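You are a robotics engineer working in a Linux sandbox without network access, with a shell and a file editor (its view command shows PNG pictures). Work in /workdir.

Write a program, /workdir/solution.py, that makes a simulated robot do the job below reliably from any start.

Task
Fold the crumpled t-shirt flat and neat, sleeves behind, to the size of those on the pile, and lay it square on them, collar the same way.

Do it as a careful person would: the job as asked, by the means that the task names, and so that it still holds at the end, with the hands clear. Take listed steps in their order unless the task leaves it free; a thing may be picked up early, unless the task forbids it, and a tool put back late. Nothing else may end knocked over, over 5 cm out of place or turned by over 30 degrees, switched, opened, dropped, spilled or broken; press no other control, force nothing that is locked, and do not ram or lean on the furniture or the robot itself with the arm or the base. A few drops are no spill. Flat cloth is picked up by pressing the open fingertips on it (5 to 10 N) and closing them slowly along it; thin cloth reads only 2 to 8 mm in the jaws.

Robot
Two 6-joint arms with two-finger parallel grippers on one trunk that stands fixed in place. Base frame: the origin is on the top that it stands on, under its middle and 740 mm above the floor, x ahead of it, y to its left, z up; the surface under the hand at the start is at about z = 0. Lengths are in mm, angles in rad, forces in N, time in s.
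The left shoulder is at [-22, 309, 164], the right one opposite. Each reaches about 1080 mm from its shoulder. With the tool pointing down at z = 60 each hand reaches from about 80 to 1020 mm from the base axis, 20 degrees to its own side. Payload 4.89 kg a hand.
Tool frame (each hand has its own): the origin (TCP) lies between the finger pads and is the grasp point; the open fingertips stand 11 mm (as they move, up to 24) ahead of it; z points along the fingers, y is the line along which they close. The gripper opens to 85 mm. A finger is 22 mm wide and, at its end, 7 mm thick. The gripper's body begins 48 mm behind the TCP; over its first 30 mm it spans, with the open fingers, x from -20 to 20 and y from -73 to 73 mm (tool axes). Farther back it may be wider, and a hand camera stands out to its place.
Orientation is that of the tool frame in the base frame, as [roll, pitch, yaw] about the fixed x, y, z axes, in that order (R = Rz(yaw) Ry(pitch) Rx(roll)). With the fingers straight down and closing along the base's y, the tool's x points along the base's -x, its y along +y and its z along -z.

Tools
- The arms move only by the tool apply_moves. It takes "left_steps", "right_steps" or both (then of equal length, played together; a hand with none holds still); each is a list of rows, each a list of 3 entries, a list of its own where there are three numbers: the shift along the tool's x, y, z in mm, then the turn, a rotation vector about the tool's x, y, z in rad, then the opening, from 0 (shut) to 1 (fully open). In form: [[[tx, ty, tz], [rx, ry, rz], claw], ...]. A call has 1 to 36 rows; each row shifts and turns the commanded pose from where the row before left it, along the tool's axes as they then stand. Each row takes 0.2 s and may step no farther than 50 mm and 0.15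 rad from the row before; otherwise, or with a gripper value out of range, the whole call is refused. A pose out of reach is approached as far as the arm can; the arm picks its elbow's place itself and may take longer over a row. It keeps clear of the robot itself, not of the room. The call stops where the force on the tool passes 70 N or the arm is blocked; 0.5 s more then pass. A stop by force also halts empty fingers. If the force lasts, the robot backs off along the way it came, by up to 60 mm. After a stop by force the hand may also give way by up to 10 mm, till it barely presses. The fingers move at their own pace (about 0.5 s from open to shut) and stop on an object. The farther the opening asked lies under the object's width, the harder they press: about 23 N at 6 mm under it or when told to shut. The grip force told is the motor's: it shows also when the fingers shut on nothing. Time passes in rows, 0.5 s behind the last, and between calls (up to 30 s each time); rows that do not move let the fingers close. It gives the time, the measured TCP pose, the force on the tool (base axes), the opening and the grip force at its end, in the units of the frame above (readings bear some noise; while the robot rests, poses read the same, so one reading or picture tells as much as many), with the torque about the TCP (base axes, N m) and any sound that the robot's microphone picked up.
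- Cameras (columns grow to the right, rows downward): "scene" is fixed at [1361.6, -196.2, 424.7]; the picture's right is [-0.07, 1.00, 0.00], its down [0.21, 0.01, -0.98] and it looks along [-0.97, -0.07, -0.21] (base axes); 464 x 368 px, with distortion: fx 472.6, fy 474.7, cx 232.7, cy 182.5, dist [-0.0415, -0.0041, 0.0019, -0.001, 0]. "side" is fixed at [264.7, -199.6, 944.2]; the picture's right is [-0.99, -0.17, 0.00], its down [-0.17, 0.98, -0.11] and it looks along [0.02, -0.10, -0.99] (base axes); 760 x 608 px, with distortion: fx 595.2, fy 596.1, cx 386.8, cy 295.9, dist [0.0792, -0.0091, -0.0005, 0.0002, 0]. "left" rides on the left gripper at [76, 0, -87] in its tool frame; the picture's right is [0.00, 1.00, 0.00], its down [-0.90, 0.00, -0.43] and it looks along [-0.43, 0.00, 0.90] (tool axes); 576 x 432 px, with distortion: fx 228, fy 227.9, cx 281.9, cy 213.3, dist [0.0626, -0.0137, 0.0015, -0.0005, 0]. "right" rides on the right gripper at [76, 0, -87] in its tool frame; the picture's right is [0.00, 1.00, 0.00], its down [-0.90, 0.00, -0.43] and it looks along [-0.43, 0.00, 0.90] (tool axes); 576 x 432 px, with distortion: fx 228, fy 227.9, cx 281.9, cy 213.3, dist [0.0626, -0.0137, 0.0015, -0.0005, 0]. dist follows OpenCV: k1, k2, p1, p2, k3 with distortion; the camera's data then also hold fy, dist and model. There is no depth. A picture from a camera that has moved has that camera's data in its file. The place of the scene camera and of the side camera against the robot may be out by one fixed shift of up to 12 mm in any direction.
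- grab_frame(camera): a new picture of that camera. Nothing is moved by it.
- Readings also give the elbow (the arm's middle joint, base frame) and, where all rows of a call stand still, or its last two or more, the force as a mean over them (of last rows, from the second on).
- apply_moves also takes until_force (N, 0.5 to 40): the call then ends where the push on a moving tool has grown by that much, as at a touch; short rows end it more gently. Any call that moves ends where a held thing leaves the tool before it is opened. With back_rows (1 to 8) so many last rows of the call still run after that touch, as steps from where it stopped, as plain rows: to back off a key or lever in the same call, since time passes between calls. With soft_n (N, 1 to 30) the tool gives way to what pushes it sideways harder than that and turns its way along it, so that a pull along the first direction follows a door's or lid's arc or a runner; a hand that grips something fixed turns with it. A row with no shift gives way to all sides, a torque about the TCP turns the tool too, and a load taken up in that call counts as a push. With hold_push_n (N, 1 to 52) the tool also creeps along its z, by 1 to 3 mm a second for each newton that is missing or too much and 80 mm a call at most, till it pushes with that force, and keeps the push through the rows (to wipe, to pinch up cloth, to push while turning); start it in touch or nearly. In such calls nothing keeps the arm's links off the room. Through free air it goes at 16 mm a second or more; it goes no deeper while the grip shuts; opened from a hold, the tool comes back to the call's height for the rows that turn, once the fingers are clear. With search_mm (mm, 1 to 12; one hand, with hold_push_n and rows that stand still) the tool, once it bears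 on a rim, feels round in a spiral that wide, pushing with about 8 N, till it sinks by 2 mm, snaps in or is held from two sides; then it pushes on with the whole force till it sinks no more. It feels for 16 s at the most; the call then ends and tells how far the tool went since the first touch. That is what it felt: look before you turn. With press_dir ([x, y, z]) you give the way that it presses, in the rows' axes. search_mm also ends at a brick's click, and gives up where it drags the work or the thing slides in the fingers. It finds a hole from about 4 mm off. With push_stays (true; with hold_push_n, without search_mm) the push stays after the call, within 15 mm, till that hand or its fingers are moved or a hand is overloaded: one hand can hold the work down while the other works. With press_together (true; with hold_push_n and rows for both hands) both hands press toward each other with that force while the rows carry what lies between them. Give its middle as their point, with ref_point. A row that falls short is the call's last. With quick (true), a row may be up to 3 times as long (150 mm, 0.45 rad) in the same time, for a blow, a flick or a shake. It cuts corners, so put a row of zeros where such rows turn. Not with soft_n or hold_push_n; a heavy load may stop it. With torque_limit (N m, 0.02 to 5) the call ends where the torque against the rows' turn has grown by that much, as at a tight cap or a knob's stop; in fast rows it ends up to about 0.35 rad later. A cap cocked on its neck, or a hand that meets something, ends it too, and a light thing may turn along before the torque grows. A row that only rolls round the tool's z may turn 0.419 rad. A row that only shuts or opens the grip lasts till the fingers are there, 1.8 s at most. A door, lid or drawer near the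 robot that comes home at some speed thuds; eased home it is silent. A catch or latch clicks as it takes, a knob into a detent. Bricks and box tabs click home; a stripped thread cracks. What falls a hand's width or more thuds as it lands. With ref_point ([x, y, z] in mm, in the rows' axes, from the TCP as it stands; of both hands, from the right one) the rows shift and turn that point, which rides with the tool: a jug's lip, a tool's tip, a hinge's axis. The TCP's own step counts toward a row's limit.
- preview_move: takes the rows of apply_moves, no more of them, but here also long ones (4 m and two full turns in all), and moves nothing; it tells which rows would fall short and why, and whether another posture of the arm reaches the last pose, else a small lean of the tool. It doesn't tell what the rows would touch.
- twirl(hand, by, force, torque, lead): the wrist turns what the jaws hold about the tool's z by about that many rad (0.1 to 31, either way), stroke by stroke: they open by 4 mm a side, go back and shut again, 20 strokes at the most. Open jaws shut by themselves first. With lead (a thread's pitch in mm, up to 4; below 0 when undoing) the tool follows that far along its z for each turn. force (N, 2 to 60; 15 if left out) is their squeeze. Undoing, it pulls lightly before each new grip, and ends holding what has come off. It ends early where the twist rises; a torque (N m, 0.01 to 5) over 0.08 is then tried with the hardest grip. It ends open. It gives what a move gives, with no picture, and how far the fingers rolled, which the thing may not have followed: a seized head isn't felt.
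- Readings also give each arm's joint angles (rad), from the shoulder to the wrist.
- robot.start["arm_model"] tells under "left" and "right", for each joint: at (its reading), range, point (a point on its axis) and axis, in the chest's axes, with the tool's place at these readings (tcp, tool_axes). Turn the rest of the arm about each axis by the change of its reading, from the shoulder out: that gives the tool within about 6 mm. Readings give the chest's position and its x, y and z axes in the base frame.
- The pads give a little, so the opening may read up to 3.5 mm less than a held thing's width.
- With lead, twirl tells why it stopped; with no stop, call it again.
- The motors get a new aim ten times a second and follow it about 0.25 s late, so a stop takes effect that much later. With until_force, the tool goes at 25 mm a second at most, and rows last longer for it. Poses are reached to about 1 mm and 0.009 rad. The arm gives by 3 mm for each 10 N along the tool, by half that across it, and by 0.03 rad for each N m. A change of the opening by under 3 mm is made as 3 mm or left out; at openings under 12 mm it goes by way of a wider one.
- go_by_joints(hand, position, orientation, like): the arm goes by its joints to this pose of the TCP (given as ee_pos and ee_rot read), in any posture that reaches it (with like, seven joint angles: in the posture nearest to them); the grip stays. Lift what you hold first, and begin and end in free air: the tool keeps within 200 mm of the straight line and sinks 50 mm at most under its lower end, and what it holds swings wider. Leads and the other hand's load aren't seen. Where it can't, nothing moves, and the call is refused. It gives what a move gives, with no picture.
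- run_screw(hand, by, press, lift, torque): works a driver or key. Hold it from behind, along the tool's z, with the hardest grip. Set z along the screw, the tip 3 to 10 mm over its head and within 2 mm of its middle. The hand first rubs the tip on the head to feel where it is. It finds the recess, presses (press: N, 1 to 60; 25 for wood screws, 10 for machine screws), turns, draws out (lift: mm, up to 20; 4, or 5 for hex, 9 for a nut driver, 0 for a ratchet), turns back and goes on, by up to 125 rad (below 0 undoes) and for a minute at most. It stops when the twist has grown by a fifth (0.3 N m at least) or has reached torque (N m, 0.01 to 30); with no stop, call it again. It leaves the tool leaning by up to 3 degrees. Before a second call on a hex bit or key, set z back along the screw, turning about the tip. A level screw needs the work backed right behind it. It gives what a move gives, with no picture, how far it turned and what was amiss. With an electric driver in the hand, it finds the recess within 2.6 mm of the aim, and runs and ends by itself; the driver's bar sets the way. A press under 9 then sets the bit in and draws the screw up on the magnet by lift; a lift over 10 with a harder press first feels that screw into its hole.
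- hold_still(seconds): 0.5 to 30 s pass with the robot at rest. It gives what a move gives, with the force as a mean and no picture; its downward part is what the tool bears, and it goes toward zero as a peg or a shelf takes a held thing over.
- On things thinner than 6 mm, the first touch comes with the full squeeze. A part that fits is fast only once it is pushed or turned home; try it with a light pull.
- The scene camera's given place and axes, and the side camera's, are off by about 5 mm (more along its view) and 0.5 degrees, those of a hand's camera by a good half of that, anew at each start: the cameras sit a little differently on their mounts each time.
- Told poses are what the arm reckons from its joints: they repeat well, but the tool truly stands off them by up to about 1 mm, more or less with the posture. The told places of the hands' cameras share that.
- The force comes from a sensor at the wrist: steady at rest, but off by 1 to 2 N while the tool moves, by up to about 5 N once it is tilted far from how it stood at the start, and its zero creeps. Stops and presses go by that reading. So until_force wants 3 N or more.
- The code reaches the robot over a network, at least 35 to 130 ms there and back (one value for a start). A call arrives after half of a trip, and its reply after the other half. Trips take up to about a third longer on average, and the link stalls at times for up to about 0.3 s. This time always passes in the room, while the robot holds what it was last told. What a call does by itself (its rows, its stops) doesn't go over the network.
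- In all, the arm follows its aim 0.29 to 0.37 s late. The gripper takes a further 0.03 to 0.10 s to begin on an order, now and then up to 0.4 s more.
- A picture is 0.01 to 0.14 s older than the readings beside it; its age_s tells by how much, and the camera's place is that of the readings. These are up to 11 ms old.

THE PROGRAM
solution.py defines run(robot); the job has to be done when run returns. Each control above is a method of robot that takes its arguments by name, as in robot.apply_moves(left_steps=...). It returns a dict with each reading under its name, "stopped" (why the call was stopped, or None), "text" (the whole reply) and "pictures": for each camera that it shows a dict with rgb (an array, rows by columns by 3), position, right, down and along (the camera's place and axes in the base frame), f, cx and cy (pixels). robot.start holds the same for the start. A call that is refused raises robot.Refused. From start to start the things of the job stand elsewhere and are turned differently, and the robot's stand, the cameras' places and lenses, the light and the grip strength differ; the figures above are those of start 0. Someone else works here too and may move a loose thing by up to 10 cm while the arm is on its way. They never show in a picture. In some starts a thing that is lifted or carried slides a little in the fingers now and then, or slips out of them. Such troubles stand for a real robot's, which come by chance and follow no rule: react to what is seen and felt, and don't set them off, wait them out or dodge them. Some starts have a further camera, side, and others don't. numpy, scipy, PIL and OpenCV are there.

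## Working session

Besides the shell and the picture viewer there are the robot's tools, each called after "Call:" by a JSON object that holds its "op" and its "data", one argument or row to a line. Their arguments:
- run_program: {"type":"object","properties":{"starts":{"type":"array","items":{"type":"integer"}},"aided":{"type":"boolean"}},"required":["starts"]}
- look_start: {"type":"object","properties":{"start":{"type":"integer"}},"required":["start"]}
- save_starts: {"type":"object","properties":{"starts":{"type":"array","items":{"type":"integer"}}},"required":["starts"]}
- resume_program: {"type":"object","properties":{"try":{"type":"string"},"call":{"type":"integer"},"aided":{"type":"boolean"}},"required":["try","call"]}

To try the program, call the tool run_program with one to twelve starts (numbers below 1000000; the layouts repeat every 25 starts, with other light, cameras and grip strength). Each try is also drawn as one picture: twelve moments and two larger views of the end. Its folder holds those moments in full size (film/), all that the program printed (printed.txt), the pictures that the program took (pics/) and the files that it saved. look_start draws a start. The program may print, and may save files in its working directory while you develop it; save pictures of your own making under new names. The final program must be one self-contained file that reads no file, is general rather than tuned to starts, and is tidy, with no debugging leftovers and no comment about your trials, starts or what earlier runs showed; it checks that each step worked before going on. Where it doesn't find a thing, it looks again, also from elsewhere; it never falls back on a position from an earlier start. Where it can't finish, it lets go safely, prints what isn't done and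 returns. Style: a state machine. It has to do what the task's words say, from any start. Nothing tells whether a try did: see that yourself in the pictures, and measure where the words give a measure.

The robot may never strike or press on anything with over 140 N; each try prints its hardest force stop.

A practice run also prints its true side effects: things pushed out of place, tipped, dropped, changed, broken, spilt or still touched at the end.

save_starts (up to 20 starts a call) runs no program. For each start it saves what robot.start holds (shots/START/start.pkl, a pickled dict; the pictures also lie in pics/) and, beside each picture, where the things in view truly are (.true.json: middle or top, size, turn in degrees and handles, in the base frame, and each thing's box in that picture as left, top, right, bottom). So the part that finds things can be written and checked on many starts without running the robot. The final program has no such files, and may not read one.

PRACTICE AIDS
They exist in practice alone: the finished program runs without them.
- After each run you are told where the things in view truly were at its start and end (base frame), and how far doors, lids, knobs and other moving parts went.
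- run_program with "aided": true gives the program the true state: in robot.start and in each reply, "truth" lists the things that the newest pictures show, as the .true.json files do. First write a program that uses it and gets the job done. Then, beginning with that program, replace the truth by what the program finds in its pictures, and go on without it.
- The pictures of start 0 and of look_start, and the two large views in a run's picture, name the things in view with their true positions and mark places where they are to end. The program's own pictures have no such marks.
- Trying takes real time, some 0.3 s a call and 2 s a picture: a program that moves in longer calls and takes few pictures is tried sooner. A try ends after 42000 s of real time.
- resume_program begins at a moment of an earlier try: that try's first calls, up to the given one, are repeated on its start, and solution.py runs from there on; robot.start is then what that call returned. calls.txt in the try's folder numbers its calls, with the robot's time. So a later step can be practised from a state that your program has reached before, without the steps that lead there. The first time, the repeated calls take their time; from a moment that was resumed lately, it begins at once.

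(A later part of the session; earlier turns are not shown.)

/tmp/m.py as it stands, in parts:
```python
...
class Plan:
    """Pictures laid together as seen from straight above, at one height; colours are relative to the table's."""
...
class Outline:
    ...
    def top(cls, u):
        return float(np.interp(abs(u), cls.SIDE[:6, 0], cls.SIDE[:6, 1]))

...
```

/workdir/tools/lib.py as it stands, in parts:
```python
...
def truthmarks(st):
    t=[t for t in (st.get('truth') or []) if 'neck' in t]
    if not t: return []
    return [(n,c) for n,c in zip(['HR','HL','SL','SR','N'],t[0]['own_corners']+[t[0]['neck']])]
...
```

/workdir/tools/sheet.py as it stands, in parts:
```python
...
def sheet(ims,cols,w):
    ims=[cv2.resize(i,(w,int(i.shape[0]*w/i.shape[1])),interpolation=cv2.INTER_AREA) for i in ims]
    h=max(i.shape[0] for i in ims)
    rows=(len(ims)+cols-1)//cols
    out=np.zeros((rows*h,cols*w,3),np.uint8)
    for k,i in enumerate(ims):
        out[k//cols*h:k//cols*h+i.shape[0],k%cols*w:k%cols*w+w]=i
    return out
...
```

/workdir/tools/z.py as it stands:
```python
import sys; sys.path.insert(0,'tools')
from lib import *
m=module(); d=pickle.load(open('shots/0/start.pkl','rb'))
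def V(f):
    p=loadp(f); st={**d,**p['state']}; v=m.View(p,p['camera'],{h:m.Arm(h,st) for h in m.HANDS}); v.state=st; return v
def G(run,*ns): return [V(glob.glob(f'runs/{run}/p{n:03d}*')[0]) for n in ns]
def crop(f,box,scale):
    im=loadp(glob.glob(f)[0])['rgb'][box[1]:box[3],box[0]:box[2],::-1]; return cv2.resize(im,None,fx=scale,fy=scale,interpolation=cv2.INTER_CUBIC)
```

View /workdir/view/a.png

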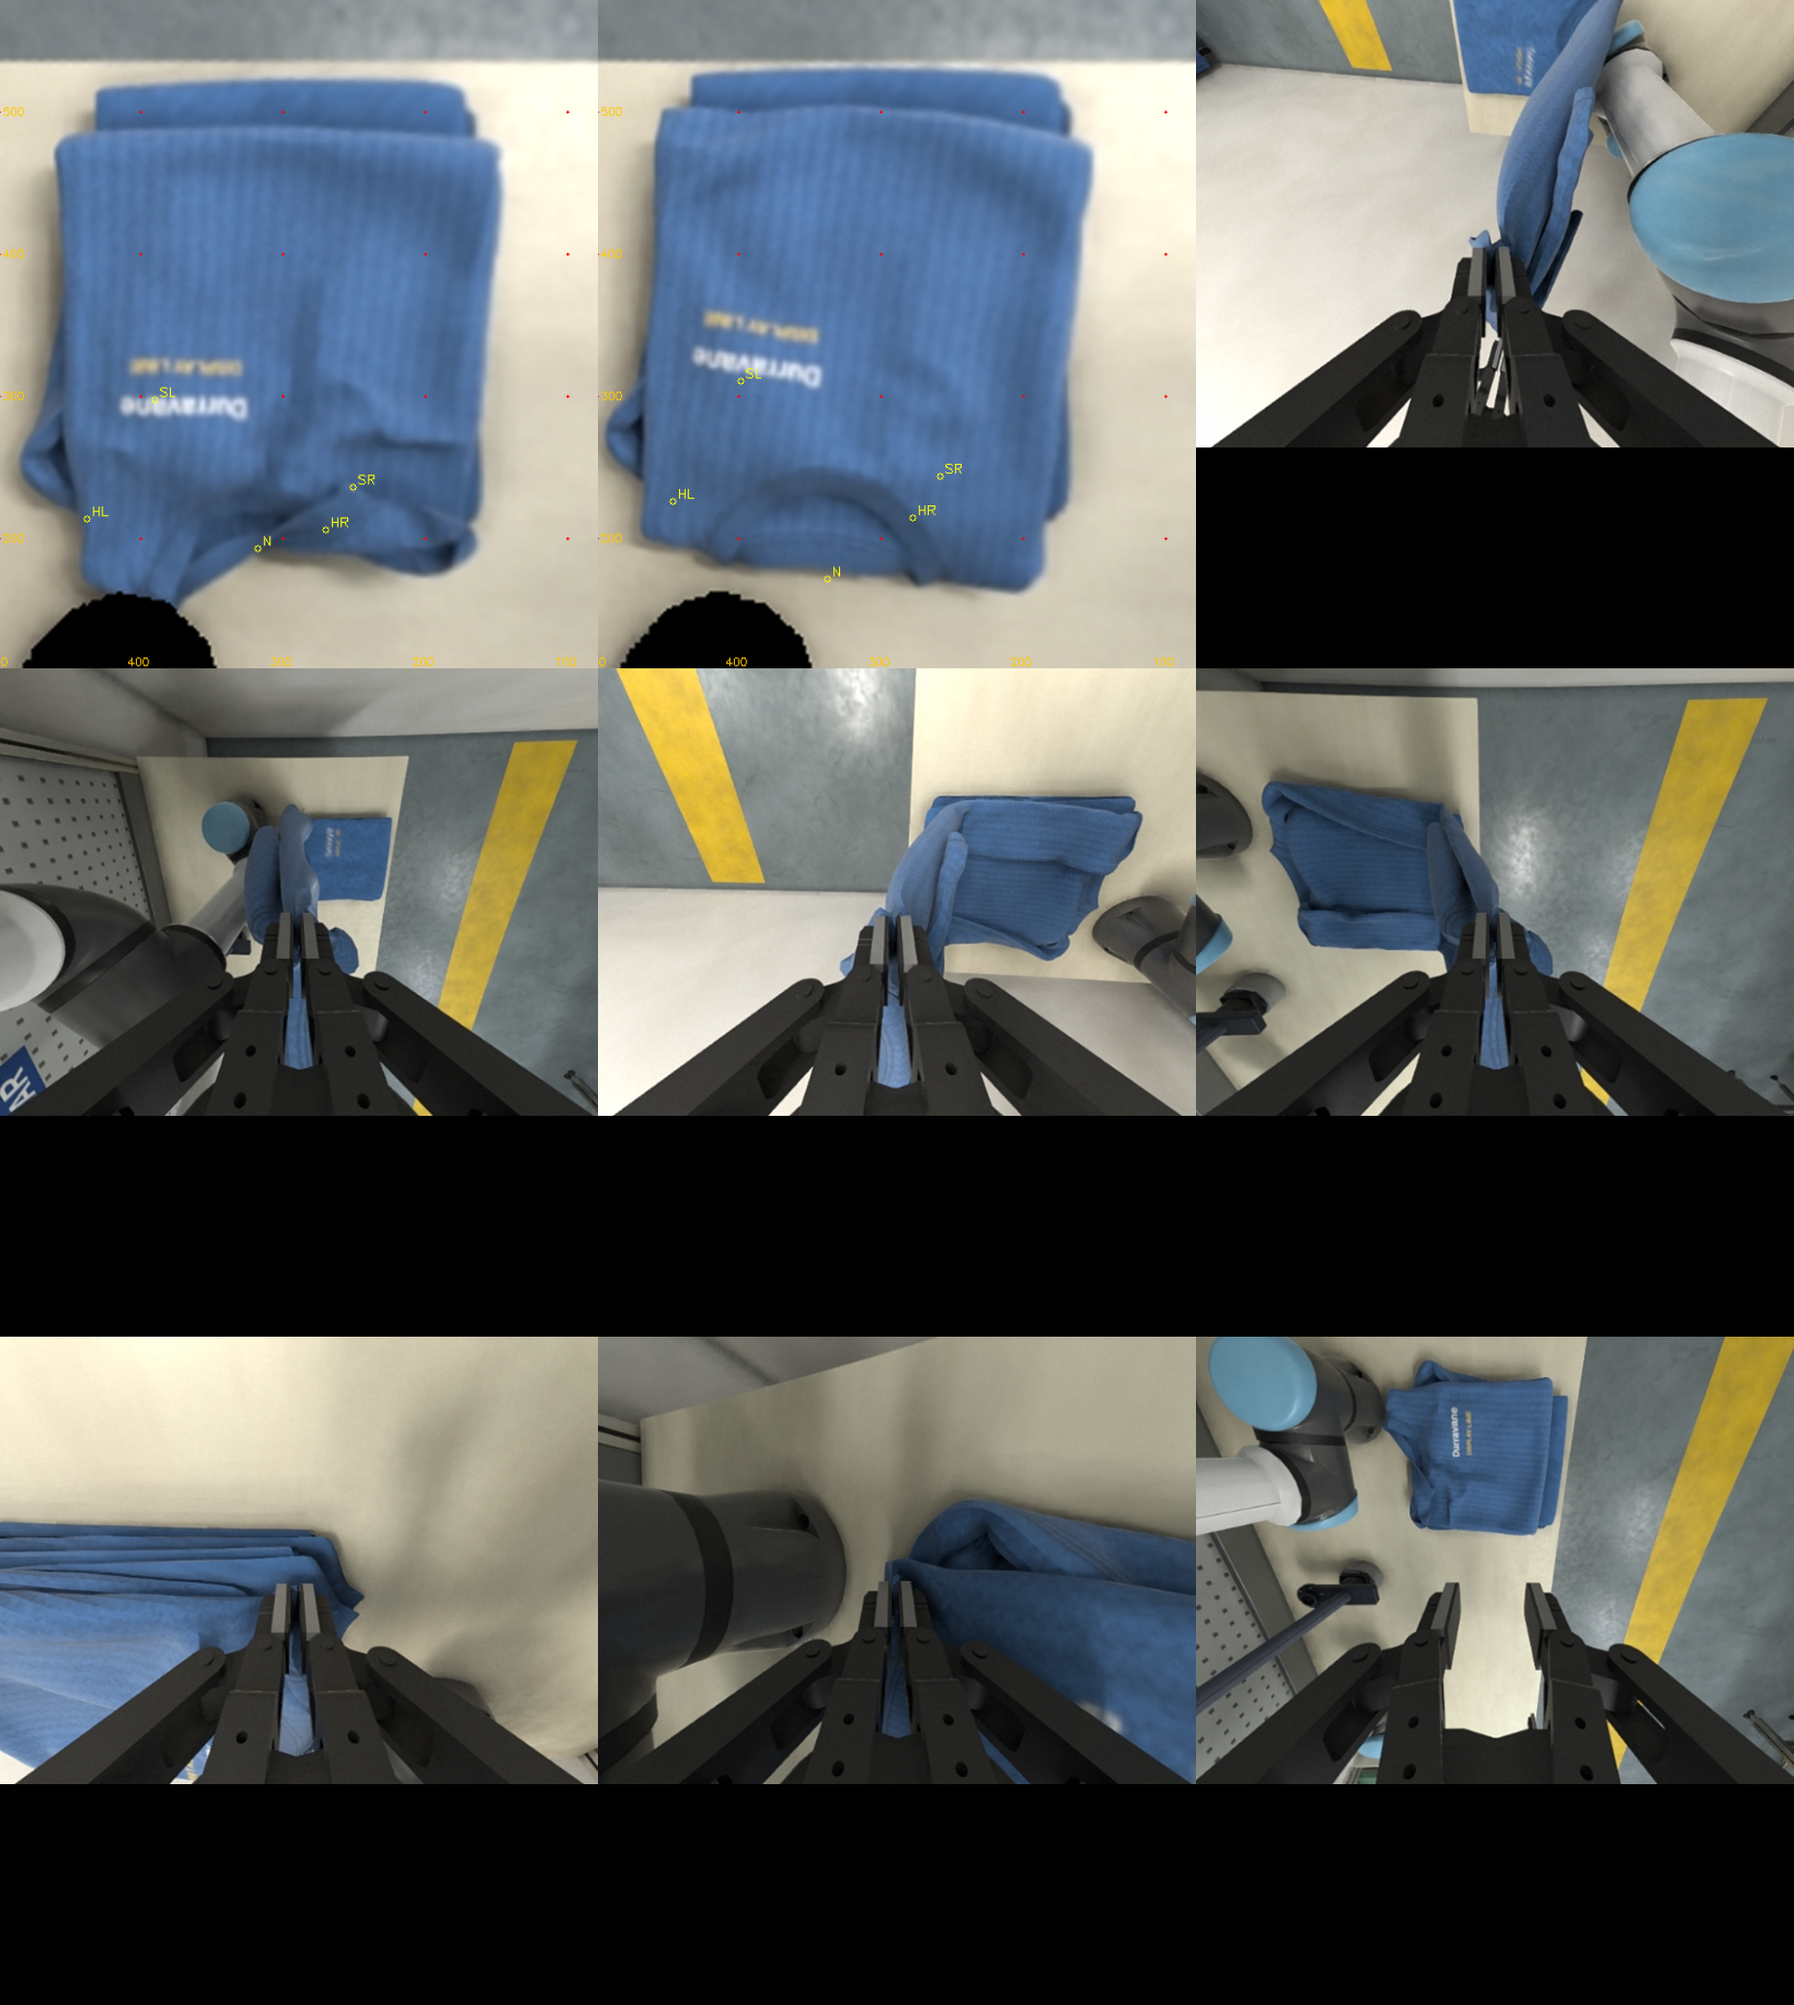

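```bash
cd /workdir; cat > tools/t15.py <<'E'
from z import *
r='013_start12'
v=G(r,1,2); a=top(m.Plan(v,6),truthmarks(v[0].state),3,box=(60,520,-740,40))
v=G(r,6,7); b=top(m.Plan(v,48),truthmarks(v[0].state),2.6,box=(110,580,80,500))
cv2.imwrite('view/a.png',np.hstack([a,cv2.resize(b,None,fx=a.shape[0]/b.shape[0],fy=a.shape[0]/b.shape[0])]))
E
python3 tools/t15.py; cat tools/mock2.py; cat tools/mock.py
```

```text
import sys; sys.path.insert(0,'/workdir/tools')
from mock import *
spec=importlib.util.spec_from_file_location('solution','/workdir/solution.py'); m=importlib.util.module_from_spec(spec); spec.loader.exec_module(m)
os.system('rm -rf /tmp/mock; mkdir -p /tmp/mock'); os.chdir('/tmp/mock')
r=Mock(12,m); r.dev=type('D',(),{'tag':''})
for h,p in (('left',(300,-80,560)),('right',(330,-580,560))):
    r.p[h]=np.array(p,float); r.R[h]=np.diag([-1.,1,-1]); r.q[h]=r.K[h].ik(r.p[h],r.R[h])[0]; r.w[h]=36
r.start.update({k:v for k,v in r.rep().items() if k!='pictures'})
u=np.where(abs(G[:,0])>140,np.sign(G[:,0])*280-G[:,0],G[:,0]); r.P=np.array([248,0])+np.outer(G[:,1],[.09,-.996])+np.outer(u,[.996,.09])
ap=r.apply_moves
def ap2(**kw):
    rep=ap(**kw)
    for h in r.K:
        if h+'_steps' in kw and kw[h+'_steps'][-1][2]==0: rep[h+'_width']=3.3
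    return rep
r.apply_moves=ap2; r.cloth=lambda:None
init=m.DevRobot.__init__
def new(self,robot): init(self,robot); robot.dev=self
m.DevRobot.__init__=new
m.run(r); print(open('log.txt').read())
"""Stand-in for the robot: kinematics, clearances and a paper-like cloth."""
import sys,pickle,json,os,numpy as np,importlib.util,cv2,math
sys.path.insert(0,'/workdir/tools')
from kin import Kin
from scipy.spatial.transform import Rotation as Rot
from scipy.spatial import cKDTree
SIDE=np.array([(0,17),(45,12),(78,0),(93,18),(206,68),(365,185),(277,307),(236,283),(236,660)],float)
POLY=np.r_[SIDE,SIDE[:0:-1]*[-1,1]]
G=np.stack(np.meshgrid(np.arange(-366,367,3.),np.arange(0,661,3.)),-1).reshape(-1,2)
G=G[[cv2.pointPolygonTest(POLY.astype('f4'),tuple(map(float,p)),False)>=0 for p in G]]
def nrm(v): return v/np.linalg.norm(v)
class Mock:
    class Refused(Exception): pass
    def __init__(s,n,m):
        d=pickle.load(open(f'/workdir/shots/{n}/start.pkl','rb')); s.start=d; s.m=m; s.rng=np.random.default_rng(n)
        d['truth']=json.load(open(f'/workdir/shots/{n}/pics/000_side.true.json'))['things']
        s.K={h:Kin(d['arm_model'][h],np.array(d['chest position'])) for h in('left','right')}
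        s.q={h:s.K[h].at.copy() for h in s.K}; s.p={h:np.array(d[h+'_ee_pos']) for h in s.K}; s.R={h:Rot.from_euler('xyz',d[h+'_ee_rot']).as_matrix() for h in s.K}
        s.w={h:85. for h in s.K}; s.t=0; s.arms={h:m.Arm(h,d) for h in s.K}
        t=[t for t in d['truth'] if 'neck' in t][0]
        s.P=np.array(t['centre'][:2])+(G-[0,330])*[.5,.55]; s.hold={}; s.top={}; s.face=0; s.pile=np.array([161,244 if n%25 in(9,20) else 294.]); s.f={h:np.zeros(3) for h in s.K}
    def rep(s,stopped=None):
        r={'stopped':stopped,'text':'','time':round(s.t,1),'pictures':{}}
        for h in s.K:
            r[h+'_ee_pos']=s.p[h].round(1).tolist(); r[h+'_ee_rot']=Rot.from_matrix(s.R[h]).as_euler('xyz').tolist()
            q=s.q[h]; r[h+'_joint angles']=[q[0],q[1],0,*q[2:]]; r[h+'_contact_force']=s.f[h].tolist(); r[h+'_width']=s.w[h]
        return r
    def cloth(s):
        hs=list(s.hold)
        if len(hs)==1 and s.top[hs[0]]>700:
            h=hs[0]; d=np.linalg.norm(G-G[s.hold[h]],axis=1); e=G[d.argmax()]-G[s.hold[h]]; c=(G-G[s.hold[h]])@nrm(e[::-1]*[1,-1])
            s.P=s.p[h][:2]+np.c_[c*0.25,d-170]; s.face=0
        if len(hs)==2:
            a,b=G[s.hold['left']],G[s.hold['right']]; A,B=s.p['left'][:2],s.p['right'][:2]
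            T=max(0,np.linalg.norm(A-B)-np.linalg.norm(a-b)+20)*0.15; u=np.r_[nrm(A-B),0]; s.f={'left':-T*u,'right':T*u}
            e=nrm(a-b); E=nrm(A-B); c=(G-b)@(e[::-1]*[1,-1])
            if np.linalg.norm(A-B)<300 and min(s.top.values())>500:
                u=np.where(abs(G[:,0])>143,np.sign(G[:,0])*286-G[:,0],G[:,0]); v=np.where(G[:,1]>372,744-G[:,1],G[:,1])
                s.P=(A+B)/2+np.c_[v-a[1]-12,u]; s.face=1
            elif min(s.top.values())>400:
                s.P=(A+B)/2+np.outer((G-(a+b)/2)@e,E)+np.outer(abs(c)-30,E[::-1]*[1,-1]); s.face=-np.sign(a[0])
            elif min(s.top.values())>45 and max(s.top.values())<200 and s.p['left'][2]<60:
                g=nrm(np.array([s.P[G[:,0]==0][0]-s.P[G[:,0]==0][-1]])[0]); n=g[::-1]*[1,-1]
                mid=(s.at+B)/2@n-11; d=s.P0@n-mid; s.P=s.P0-2*np.outer(np.maximum(d,0),n)
        else: s.f={h:np.zeros(3) for h in s.K}
    def apply_moves(s,**kw):
        k=3 if kw.get('quick') else 1
        ns=[len(kw[h+'_steps']) for h in s.K if h+'_steps' in kw]; assert len(set(ns))==1 and 1<=ns[0]<=36
        s.t+=0.2*ns[0]+0.8+(1 if 'hold_push_n' in kw else 0)
        bad={h:[] for h in s.K}; near=(999,); pole=(999,); stopped=None
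        for i in range(ns[0]):
            for h in s.K:
                if h+'_steps' not in kw: continue
                d,rv,o=kw[h+'_steps'][i]
                assert np.linalg.norm(d)<=50*k+1e-6 and np.linalg.norm(rv)<=0.15*k and 0<=o<=1,(d,rv,o)
                s.p[h]=s.p[h]+s.R[h]@d; s.R[h]=s.R[h]@Rot.from_rotvec(rv).as_matrix()
                if o>0: s.hold.pop(h,None)
                elif 'hold_push_n' in kw:
                    dd=np.linalg.norm(s.P-s.p[h][:2],axis=1)
                    if dd.min()<10:
                        c=np.flatnonzero(dd<dd.min()+2.5); s.hold[h]=c[np.argmin(abs(G[c,0]))]; s.top[h]=0; s.at=s.p['right'][:2].copy(); s.P0=s.P.copy()
                s.w[h]=round(o*85,1) if o>0 else 3.0*(h in s.hold)
                if h in s.hold: s.top[h]=max(s.top[h],s.p[h][2])
                s.q[h],e=s.K[h].ik(s.p[h],s.R[h],s.q[h])
                W=s.p[h]-242*s.R[h][:,2]; rr=np.linalg.norm((W-s.K[h].pt[0])[:2])
                if e>2 or rr<np.interp(s.p[h][2],[300,600],[258,170]) or abs(np.sin(s.q[h][4]))<0.25: bad[h].append((s.p[h].round().tolist(),round(e),round(rr),s.q[h].round(2).tolist()))
                if 'until_force' in kw and s.p[h][2]<59: stopped='touch'
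            r=s.rep()
            for a in s.arms.values(): a.read(r)
            L={h:a.limbs() for h,a in s.arms.items()}
            near=min(near,(round(s.m.clearance(L['left'],L['right'])),i,s.p['left'].round().tolist(),s.p['right'].round().tolist()))
            for h in L: pole=min(pole,(round(s.m.clearance(L[h],[(np.array([0,0,0.]),np.array([0,0,60.]),45),(np.array([-60,0,105.]),np.array([45,0,105.]),33),(np.array([0,0,100.]),np.array([-120,0,800.]),18)])),h,s.p[h].round().tolist()))
            if stopped: break
        s.cloth()
        for h in s.K:
            if bad[h]: print('  REACH',round(s.t),s.dev.tag,h,len(bad[h]),bad[h][0],bad[h][-1])
        if near[0]<40: print('  ARMS',round(s.t),s.dev.tag,near)
        if pole[0]<25: print('  POLE',round(s.t),s.dev.tag,pole)
        return s.rep(stopped)
    def grab_frame(s,camera):
        p=dict(s.start['pictures'][camera])
        if camera in s.K:
            R=s.R[camera]; p['position']=s.p[camera]+R@[76,0,-87]; p['right']=R@[0,1,0]; p['down']=R@[-.903,0,-.43]; p['along']=R@[-.43,0,.903]; p['dist']=np.zeros(5)
            v,u=np.mgrid[:432,:576]; ray=((u-p['cx'])/p['f'])[...,None]*p['right']+((v-p['cy'])/p.get('fy',p['f']))[...,None]*p['down']+p['along']
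            def px(P): return np.round((np.asarray(P)[...,::-1]+[1200,400])/2).astype('i4')
            tex=np.full((700,1100,3),(205,198,178),'u1'); m=np.zeros((700,1100),'u1'); q=np.clip(px(s.P),0,[1099,699]); m[q[:,1],q[:,0]]=1
            tex[cv2.morphologyEx(m,cv2.MORPH_CLOSE,np.ones((4,4),'u1'))>0]=(58,92,145)
            if s.face>0:
                q=np.clip(px(s.P[(abs(abs(G[:,0])-70)<45)&(abs(G[:,1]-200)<12)]),0,[1099,699]); m[:]=0; m[q[:,1],q[:,0]]=1; tex[cv2.dilate(m,np.ones((2,2),'u1'))>0]=(200,200,200)
            tex[475:]=(120,125,128)
            pl=np.zeros((700,1100),'u1'); cv2.fillPoly(pl,[px(s.pile+s.m.Outline(290,384).corners[:,::-1]-[12,0])],1)
            def hit(z):
                P=p['position']-ray*((p['position'][2]-z)/np.minimum(ray[...,2:],-1e-3)); return ((P[...,1]+1200)/2).astype('f4'),((P[...,0]+400)/2).astype('f4')
            p['rgb']=cv2.remap(tex,*hit(4),1,borderValue=(120,125,128)); p['rgb'][cv2.remap(pl,*hit(29),0)>0]=(58,92,145)
        r=s.rep(); r['pictures']={camera:p}
        t=dict([t for t in s.start['truth'] if 'neck' in t][0]); at=lambda u,v:[*s.P[np.linalg.norm(G-[u,v],axis=1).argmin()],5]
        t['own_corners']=[at(-230,655),at(230,655),at(360,185),at(-360,185)]; t['neck']=at(0,18); r['truth']=[t]; return r
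    def preview_move(s,**kw): return {'text':'every row is in reach'}
    def hold_still(s,seconds): s.t+=seconds; return s.rep()
if __name__=='__main__':
    spec=importlib.util.spec_from_file_location('solution','/workdir/solution.py'); m=importlib.util.module_from_spec(spec); spec.loader.exec_module(m)
    for n in sys.argv[1:]:
        os.system(f'rm -rf /tmp/mock{n}; mkdir -p /tmp/mock{n}'); os.chdir(f'/tmp/mock{n}')
        r=Mock(int(n),m); r.dev=type('D',(),{'tag':''})
        if hasattr(m,'DevRobot'):
            init=getattr(m,'_init',m.DevRobot.__init__); m._init=init
            def new(self,robot): init(self,robot); robot.dev=self
            m.DevRobot.__init__=new
        m.run(r); print('start',n,'sim time',round(r.t))
```

View /workdir/view/a.png

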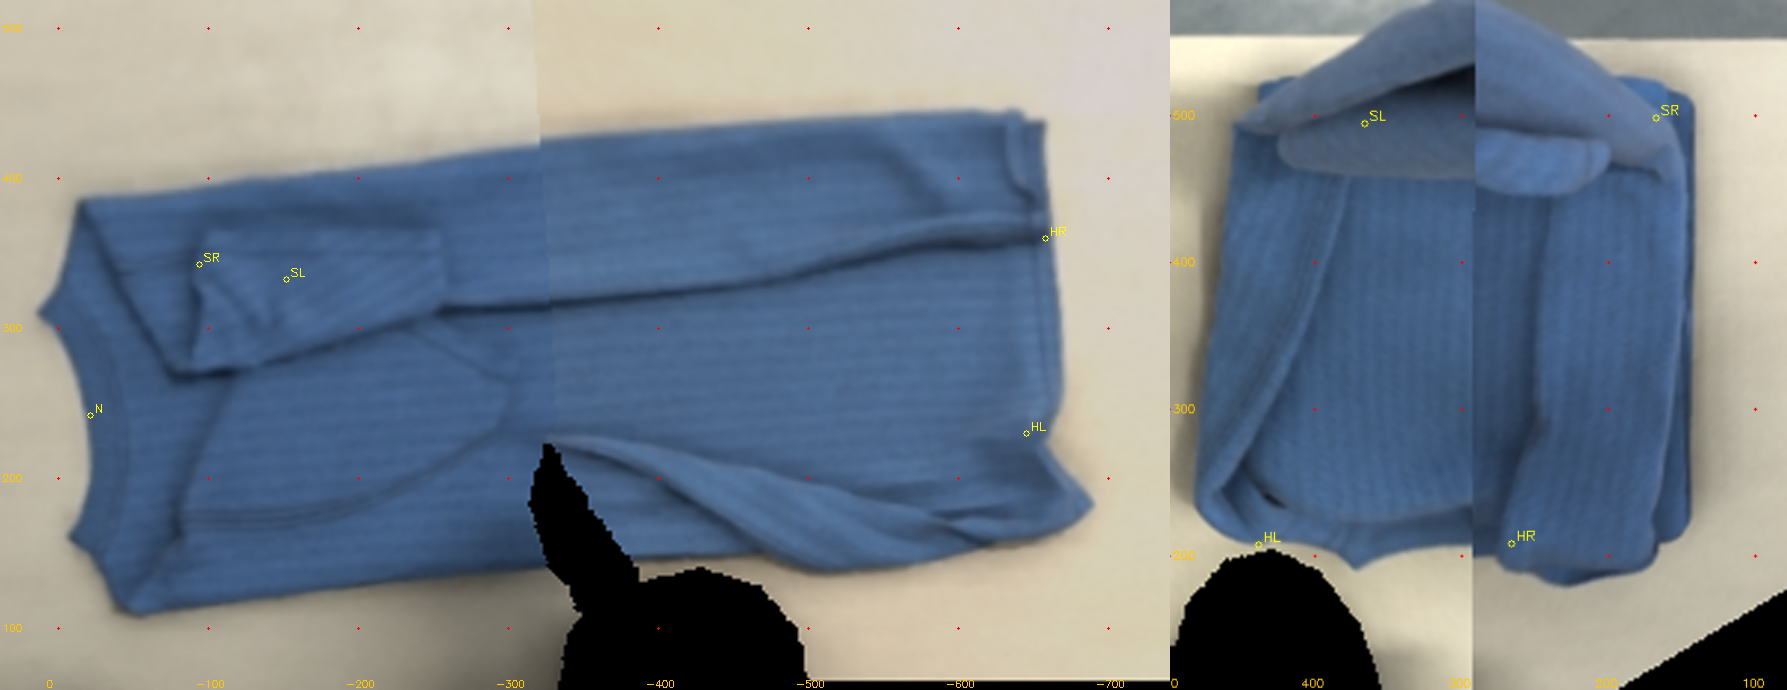

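```bash
cd /workdir; cat runs/008_start12/log.txt | cut -c1-230 | head -70; cat runs/012_start12/log.txt | cut -c1-230 | head -40; ls runs/012_start12 runs/011_start12 runs/009_start12
```

```text
layout 12 Mon Dec 28 22:01:54 2026
-- find_pile at call 0
#1 [    6] t=1.7 find_pile n=4  L[300 -79 559] w85.1 F[0.0 0.1 0.2] R[330 -579 560] w85.1 F[-0.3 0.5 -0.9] 
#2 pic 1 left find_pile ([[384, -154, 36], [284, -84, 38], [278, -179, 35], [417, -192, 43], [256, -280, 35]], 0.3)
#3 pic 2 right find_pile ([[384, -154, 36], [284, -84, 38], [278, -179, 35], [417, -192, 43], [256, -280, 35]], 0.3)
#4 [   15] t=4.0 find_pile n=6  L[393 280 130] w85.1 F[-0.1 -0.2 0.1] R[330 -580 560] w85.1 F[-0.6 0.3 -1.1] 
#5 [   32] t=8.3 find_pile n=9  L[393 280 49] w85.1 F[-0.3 -0.2 0.4] R[330 -580 560] w85.1 F[-0.3 0.5 -1.1] STOP stopped in row 7 (left hand): the force on the tool changed by as much as was asked; the c
#6 [   43] t=10.6 find_pile n=7  L[373 291 530] w85.1 F[-0.2 0.3 -0.4] R[330 -580 560] w85.1 F[-0.3 0.3 -1.0] 
#7 pic 3 left find_pile ([[384, -154, 36], [284, -84, 38], [278, -179, 35], [417, -192, 43], [256, -280, 35]], 0.3)
   pile [[349. 297.]] 0.4 273 350 top 30.4 edge 572.0
-- survey at call 7
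#8 [   54] t=12.6 survey n=4  L[299 -80 559] w85.1 F[-0.2 0.2 -0.4] R[330 -580 560] w85.1 F[-0.1 0.0 -0.9] 
#9 pic 4 left survey ([[384, -154, 36], [284, -84, 38], [278, -179, 35], [417, -192, 43], [256, -280, 35]], 0.3)
#10 pic 5 right survey ([[384, -154, 36], [284, -84, 38], [278, -179, 35], [417, -192, 43], [256, -280, 35]], 0.3)
   1 t=12.6 survey>draw_out
-- draw_out at call 10
#11 [   68] t=15.5 draw_out n=7  L[420 231 420] w85.1 F[0.1 -0.3 0.3] R[340 24 299] w85.1 F[0.0 0.8 0.2] 
#12 [  123] t=17.6 draw_out n=7  L[420 231 420] w85.1 F[0.0 -0.2 0.1] R[341 23 31] w35.6 F[0.4 0.8 0.3] 
#13 [  236] t=19.8 draw_out n=1 push L[420 231 420] w85.1 F[0.1 -0.3 0.2] R[342 23 29] w3.5 F[-1.2 0.0 5.0] 
-- lay_rope at call 13
#14 [  391] t=22.9 lay_rope n=12  L[420 231 420] w85.1 F[-0.1 -0.2 0.0] R[407 -69 859] w3.5 F[-0.8 -3.2 0.9] 
#15 [  578] t=27.1 lay_rope n=17  L[420 231 420] w85.1 F[0.2 0.1 0.2] R[398 -760 129] w3.5 F[0.1 1.7 -0.3] 
-- take_tail at call 15
#16 [  710] t=29.5 take_tail n=4  L[301 -79 561] w85.1 F[-0.1 0.3 -0.4] R[399 -760 129] w3.5 F[0.1 1.0 -0.5] 
#17 pic 6 left take_tail ([[422, -423, 2], [378, -767, 2], [440, -429, 20], [344, -212, 2], [460, -286, 6]], 0.25)
#18 [  987] t=33.2 take_tail n=9  L[326 -225 33] w36.1 F[0.0 0.0 0.8] R[399 -760 129] w3.5 F[0.0 1.2 -0.2] 
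#19 [ 1410] t=38.9 take_tail n=1 push L[326 -226 29] w7.3 F[0.1 0.8 6.2] R[399 -760 129] w3.5 F[0.2 1.0 -0.5] 
-- spread at call 19
#20 [ 1572] t=41.7 spread n=10  L[627 5 568] w6.4 F[0.5 -2.6 -1.3] R[625 -603 570] w3.5 F[0.1 1.6 -1.9] 
#21 [ 1633] t=43.0 spread n=1  L[626 28 567] w6.4 F[0.0 -3.8 -0.9] R[625 -628 570] w3.5 F[0.3 2.9 -0.2] 
#22 [ 1876] t=47.6 spread n=19  L[172 -18 36] w6.4 F[0.9 -2.1 0.7] R[171 -669 36] w3.5 F[0.2 3.0 0.5] 
#23 [ 1933] t=48.7 spread n=1  L[171 -18 34] w35.2 F[0.3 -0.1 -0.1] R[171 -670 36] w35.6 F[-1.0 0.9 -0.5] 
-- survey at call 23
#24 [ 1999] t=51.7 survey n=11  L[299 -80 559] w35.2 F[-0.3 0.3 0.0] R[328 -579 559] w35.6 F[0.0 0.8 -1.0] 
#25 pic 7 left survey ([[530, -415, 5], [295, -743, 2], [513, -555, 11], [179, -40, 22], [400, -207, 2]], 0.53)
#26 pic 8 right survey ([[530, -415, 5], [295, -743, 2], [513, -555, 11], [179, -40, 22], [400, -207, 2]], 0.53)
   halves [[0.91, 70.0, 311.0], [0.88, 47.0, 289.0]]
   2 t=51.7 survey>take_side mis 0.25 lw False up True cr 336 377
-- take_side at call 26
#27 [ 2045] t=56.3 take_side n=12  L[448 -330 30] w35.6 F[0.0 0.3 0.5] R[322 -684 31] w35.6 F[-0.3 0.3 0.1] 
#28 [ 2136] t=58.0 take_side n=1 push L[448 -330 27] w0.9 F[-0.8 0.9 6.2] R[322 -684 26] w0.0 F[-0.3 1.8 3.9] 
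#29 [ 2230] t=60.0 take_side n=1  L[448 -330 27] w35.6 F[0.1 0.0 0.5] R[322 -684 27] w36.1 F[-0.2 1.3 0.3] 
-- survey at call 29
#30 [ 2268] t=63.0 survey n=11  L[300 -79 557] w35.6 F[0.0 -0.2 -0.2] R[328 -579 558] w36.1 F[0.2 0.5 -0.5] 
#31 pic 9 left survey ([[530, -414, 5], [295, -743, 2], [514, -555, 10], [179, -40, 22], [403, -209, 2]], 0.53)
#32 pic 10 right survey ([[530, -414, 5], [295, -743, 2], [514, -555, 10], [179, -40, 22], [403, -209, 2]], 0.53)
   halves [[0.9, 65.0, 310.0], [0.88, 47.0, 288.0]]
   3 t=63.0 survey>take_side mis 0.25 lw False up True cr 334 377
-- take_side at call 32
#33 [ 2304] t=67.1 take_side n=11  L[440 -304 29] w35.6 F[-0.3 -0.3 0.4] R[324 -681 30] w36.1 F[-0.3 0.4 -0.4] 
#34 [ 2397] t=69.2 take_side n=1 push L[440 -304 26] w0.0 F[-1.4 1.4 6.8] R[324 -682 26] w0.0 F[0.2 0.3 2.6] 
#35 [ 2509] t=71.4 take_side n=1  L[440 -304 27] w36.1 F[-0.2 0.2 0.4] R[324 -682 27] w36.1 F[-0.2 0.6 -0.1] 
-- survey at call 35
#36 [ 2563] t=74.2 survey n=10  L[300 -79 556] w36.1 F[0.0 -0.4 -0.7] R[329 -579 557] w36.1 F[-0.3 0.7 -0.5] 
#37 pic 11 left survey ([[530, -414, 5], [295, -743, 2], [514, -555, 10], [179, -39, 21], [405, -209, 2]], 0.53)
#38 pic 12 right survey ([[530, -414, 5], [295, -743, 2], [514, -555, 10], [179, -39, 21], [405, -209, 2]], 0.53)
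   halves [[0.92, 63.0, 312.0], [0.89, 45.0, 293.0]]
   4 t=74.2 survey>take_side mis 0.24 lw False up True cr 345 383
-- take_side at call 38
#39 [ 2596] t=78.5 take_side n=11  L[442 -305 28] w36.1 F[0.4 -0.3 0.1] R[325 -682 29] w36.1 F[0.0 0.3 0.0] 
#40 [ 2752] t=80.4 take_side n=1 push L[443 -305 26] w1.5 F[-1.5 -0.4 5.6] R[325 -682 26] w0.0 F[-1.1 2.1 7.5] 
#41 [ 2974] t=82.6 take_side n=1  L[443 -306 27] w35.6 F[-0.2 -0.2 -0.1] R[325 -682 27] w36.1 F[0.1 0.4 0.1] 
-- survey at call 41
#42 [ 3024] t=85.6 survey n=10  L[300 -79 557] w35.6 F[-0.1 -0.2 -0.2] R[329 -579 557] w36.1 F[0.4 1.0 -1.3] 
#43 pic 13 left survey ([[530, -414, 5], [298, -744, 2], [514, -555, 10], [178, -37, 20], [409, -210, 2]], 0.53)
#44 pic 14 right survey ([[530, -414, 5], [298, -744, 2], [514, -555, 10], [178, -37, 20], [409, -210, 2]], 0.53)
   halves [[0.95, 64.0, 314.0], [0.89, 44.0, 294.0]]
   5 t=85.6 survey>take_side mis 0.23 lw False up True cr 345 382
-- take_side at call 44
#45 [ 3060] t=90.0 take_side n=11  L[446 -304 28] w35.6 F[0.1 -0.1 0.0] R[329 -681 29] w36.1 F[-0.6 0.0 -0.2] 
Tue Dec 29 03:15:08 2026
-- survey at call 0
#1 pic 1 left survey ([[530, -415, 5], [295, -743, 2], [513, -555, 11], [179, -40, 22], [400, -207, 2]], 0.53)
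#2 pic 2 right survey ([[530, -415, 5], [295, -743, 2], [513, -555, 11], [179, -40, 22], [400, -207, 2]], 0.53)
   halves [[0.92, 72.0, 312.0], [0.89, 46.0, 290.0]]
   1 t=51.7 survey>take_side mis 0.25 lw False up True cr 339 382
-- take_side at call 2
#3 [   35] t=55.6 take_side n=12  L[449 -331 29] w35.6 F[0.2 0.1 0.4] R[321 -684 30] w35.6 F[-0.1 1.3 0.1] 
#4 [  305] t=61.4 take_side n=9 push L[449 -332 27] w2.9 F[-1.4 1.2 7.1] R[321 -684 27] w2.9 F[-1.4 -0.3 6.1] 
-- spread at call 4
#5 [  437] t=64.3 spread n=10  L[606 -42 567] w2.9 F[-0.3 -2.1 -1.3] R[606 -620 567] w2.9 F[-0.2 0.6 -0.6] 
#6 [  473] t=65.3 spread n=1  L[605 -18 566] w2.9 F[-0.1 -4.9 -1.2] R[606 -644 567] w2.9 F[0.8 2.8 -0.9] 
#7 [  641] t=69.8 spread n=19  L[119 -50 35] w2.9 F[1.0 -1.9 0.5] R[206 -663 35] w2.9 F[0.4 3.0 0.5] 
#8 [  664] t=70.9 spread n=1  L[119 -50 34] w36.1 F[0.3 -0.2 -0.1] R[206 -664 34] w35.6 F[0.2 1.0 -0.2] 
-- survey at call 8
#9 [  705] t=74.0 survey n=11  L[300 -80 557] w36.1 F[-0.2 0.2 -0.2] R[330 -582 557] w35.6 F[-0.6 0.6 -0.4] 
#10 pic 3 left survey ([[529, -648, 14], [229, -645, 1], [322, -150, 5], [572, -101, -40], [228, -20, 2]], 0.74)
#11 pic 4 right survey ([[529, -648, 14], [229, -645, 1], [322, -150, 5], [572, -101, -40], [228, -20, 2]], 0.74)
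   halves [[0.0, 146.0, 353.0], [0.0, 146.0, 353.0]]
   2 t=74.0 survey>fold_far_side mis 0.21 lw True up False cr 147 145
-- fold_far_side at call 11
#12 [  727] t=77.5 fold_far_side n=10  L[526 -101 27] w36.1 F[-0.2 0.0 0.0] R[518 -619 28] w35.6 F[0.1 0.0 0.4] 
#13 [  986] t=85.6 fold_far_side n=9 push L[526 -102 26] w2.9 F[0.4 0.2 6.5] R[519 -620 27] w5.9 F[-1.6 1.2 7.5] 
#14 [ 1103] t=89.3 fold_far_side n=15  L[283 -121 37] w2.9 F[0.2 -1.2 -0.1] R[370 -631 38] w3.3 F[1.0 -1.5 1.1] 
#15 pic 5 right fold_far_side ([[380, -655, 34], [230, -645, 1], [333, -152, 5], [340, -96, 18], [242, -21, 2]], 0.53)
#16 pic 6 left fold_far_side ([[380, -656, 34], [230, -645, 1], [333, -152, 5], [340, -96, 18], [242, -21, 2]], 0.53)
#17 pic 7 scene fold_far_side ([[380, -656, 34], [230, -645, 1], [333, -152, 5], [340, -96, 18], [242, -21, 2]], 0.53)
#18 [ 1141] t=90.7 fold_far_side n=1  L[283 -120 37] w35.6 F[0.2 -1.3 -0.8] R[370 -631 39] w36.1 F[1.3 -1.8 1.0] 
-- take_shoulders at call 18
#19 [ 1192] t=93.4 take_shoulders n=9  L[301 -81 557] w35.6 F[-0.1 0.2 -0.8] R[330 -581 558] w36.1 F[-0.1 -0.2 -0.9] 
#20 pic 8 left take_shoulders ([[360, -658, 17], [230, -645, 1], [333, -152, 5], [343, -94, 15], [242, -21, 2]], 0.53)
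#21 pic 9 right take_shoulders ([[360, -658, 17], [230, -645, 1], [333, -152, 5], [343, -94, 15], [242, -21, 2]], 0.53)
#22 [ 1197] t=94.7 take_shoulders n=1  L[301 -81 557] w35.6 F[0.1 0.0 -0.8] R[330 -582 558] w36.1 F[0.0 -0.3 -1.2] 
#23 [ 1240] t=98.9 take_shoulders n=17  L[142 -66 28] w36.1 F[-0.2 -0.3 2.0] R[367 -48 30] w36.1 F[-0.3 0.8 -0.1] 
#24 [ 1547] t=106.8 take_shoulders n=9 push L[142 -66 28] w4.0 F[0.1 -1.4 7.0] R[368 -48 28] w4.0 F[0.0 0.9 7.6] 
   3 t=106.8 take_shoulders>stack w 279 l 665 bulge 13 mis 4.5
   pile [[344. 292.]] 0.0 279 363 top 38.0 edge 550.0
-- stack at call 24
#25 [ 1726] t=111.9 stack n=20  L[244 405 672] w3.5 F[0.2 -0.1 -0.7] R[243 176 674] w3.5 F[-1.2 -0.7 0.4] 
#26 pic 10 right stack ([[229, 266, 50], [195, 327, 43], [230, 324, 460], [188, 217, 531], [298, 321, 610]], 0.08)
runs/009_start12:
calls.txt
film
film.png
log.txt
p001__left.pkl
p002__right.pkl
p003__left.pkl
p004__right.pkl
p005__left.pkl
p006__right.pkl
p007__scene.pkl
pics
printed.txt
solution.py

runs/011_start12:
calls.txt
film
film.png
log.txt
p001_survey_left.pkl
p002_survey_right.pkl
p003_spread_scene.pkl
p004_spread_right.pkl
p005_survey_left.pkl
p006_survey_right.pkl
pics
printed.txt
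solution.py
v01.jpg
v02.jpg

runs/012_start12:
calls.txt
film
film.png
log.txt
p001_survey_left.pkl
p002_survey_right.pkl
p003_survey_left.pkl
p004_survey_right.pkl
p005_fold_far_side_right.pkl
p006_fold_far_side_left.pkl
p007_fold_far_side_scene.pkl
p008_take_shoulders_left.pkl
p009_take_shoulders_right.pkl
p010_stack_right.pkl
p011_stack_left.pkl
p012_stack_scene.pkl
p013_stack_right.pkl
p014_stack_left.pkl
p015_stack_scene.pkl
p016_stack_right.pkl
p017_stack_left.pkl
p018_stack_scene.pkl
p019_inspect_left.pkl
p020_inspect_scene.pkl
pics
printed.txt
solution.py
v01.jpg
v02.jpg
v03.jpg
```

```bash
cd /workdir; cat > tools/t15.py <<'E'
from z import *
r='012_start12'
v=G(r,1,2); a=top(m.Plan(v,6),truthmarks(v[0].state)+[('L',(449,-331)),('R',(321,-684))],2.2,box=(60,600,-800,40))
v=G(r,3,4); b=top(m.Plan(v,6),truthmarks(v[0].state)+[('L',(119,-50)),('R',(206,-664))],2.2,box=(60,600,-800,40))
r='011_start12'
v=G(r,5,6); c=top(m.Plan(v,6),truthmarks(v[0].state),2.2,box=(60,600,-800,40))
d=crop('runs/012_start12/p004*',(60,40,400,300),2.7)
cv2.imwrite('view/a.png',sheet([a,b,c,d],2,920))
E
python3 tools/t15.py; cat runs/011_start12/log.txt | cut -c1-200; ls runs/012_start12/film
```

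```text
Tue Dec 29 02:55:41 2026
-- survey at call 0
#1 pic 1 left survey ([[530, -415, 5], [295, -743, 2], [513, -555, 11], [179, -40, 22], [400, -207, 2]], 0.53)
#2 pic 2 right survey ([[530, -415, 5], [295, -743, 2], [513, -555, 11], [179, -40, 22], [400, -207, 2]], 0.53)
   halves [[0.92, 72.0, 312.0], [0.89, 46.0, 290.0]]
   1 t=51.7 survey>take_side mis 0.25 lw False up True cr 339 382
-- take_side at call 2
#3 [   38] t=55.6 take_side n=12  L[449 -331 29] w35.6 F[0.0 0.1 0.5] R[321 -684 30] w35.6 F[0.2 1.3 0.1] 
#4 [  142] t=58.6 take_side n=9 push L[449 -332 27] w2.9 F[-1.2 1.5 7.2] R[321 -685 27] w2.9 F[0.9 0.3 7.9] 
-- spread at call 4
#5 [  284] t=62.2 spread n=10  L[605 -55 566] w2.9 F[-0.1 -1.7 -1.2] R[606 -606 567] w2.9 F[0.2 0.1 -0.8] 
#6 [  339] t=64.0 spread n=1  L[606 -30 566] w2.9 F[0.2 -2.3 -1.3] R[606 -630 567] w2.9 F[0.3 1.3 -0.4] 
#7 [  370] t=65.0 spread n=1  L[606 -27 566] w2.9 F[-0.1 -3.0 -0.9] R[606 -634 567] w2.9 F[-0.2 1.6 -1.0] 
#8 pic 3 scene spread ([[625, -665, 232], [585, -623, 448], [665, -141, 363], [615, -138, 65], [612, 1, 420]], 0.12)
#9 pic 4 right spread ([[625, -665, 232], [584, -623, 448], [664, -141, 363], [615, -138, 65], [612, 1, 420]], 0.12)
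#10 [  498] t=69.5 spread n=18  L[171 -68 34] w2.9 F[0.8 -0.6 0.9] R[172 -668 34] w2.9 F[0.1 1.6 0.6] 
#11 [  541] t=70.7 spread n=1  L[171 -68 33] w35.6 F[0.3 0.0 0.2] R[172 -669 35] w35.6 F[0.0 1.6 -0.5] 
-- survey at call 11
#12 [  597] t=73.6 survey n=11  L[301 -80 556] w35.6 F[-0.4 0.1 -0.7] R[330 -581 557] w35.6 F[-0.6 0.5 -0.2] 
#13 pic 5 left survey ([[487, -698, 6], [203, -674, 2], [359, -189, 8], [571, -171, -87], [288, -39, 2]], 0.71)
#14 pic 6 right survey ([[487, -698, 6], [203, -674, 2], [359, -189, 8], [571, -171, -87], [288, -39, 2]], 0.71)
   halves [[0.02, 143.0, 363.0], [0.02, 143.0, 363.0]]
   2 t=73.6 survey>take_side mis 0.15 lw True up False cr 149 137
END Enough()
Tue Dec 29 03:05:42 2026
00_49s.png
01_56s.png
02_61s.png
03_77s.png
04_86s.png
05_90s.png
06_95s.png
07_107s.png
08_112s.png
09_120s.png
10_126s.png
11_126s.png
```

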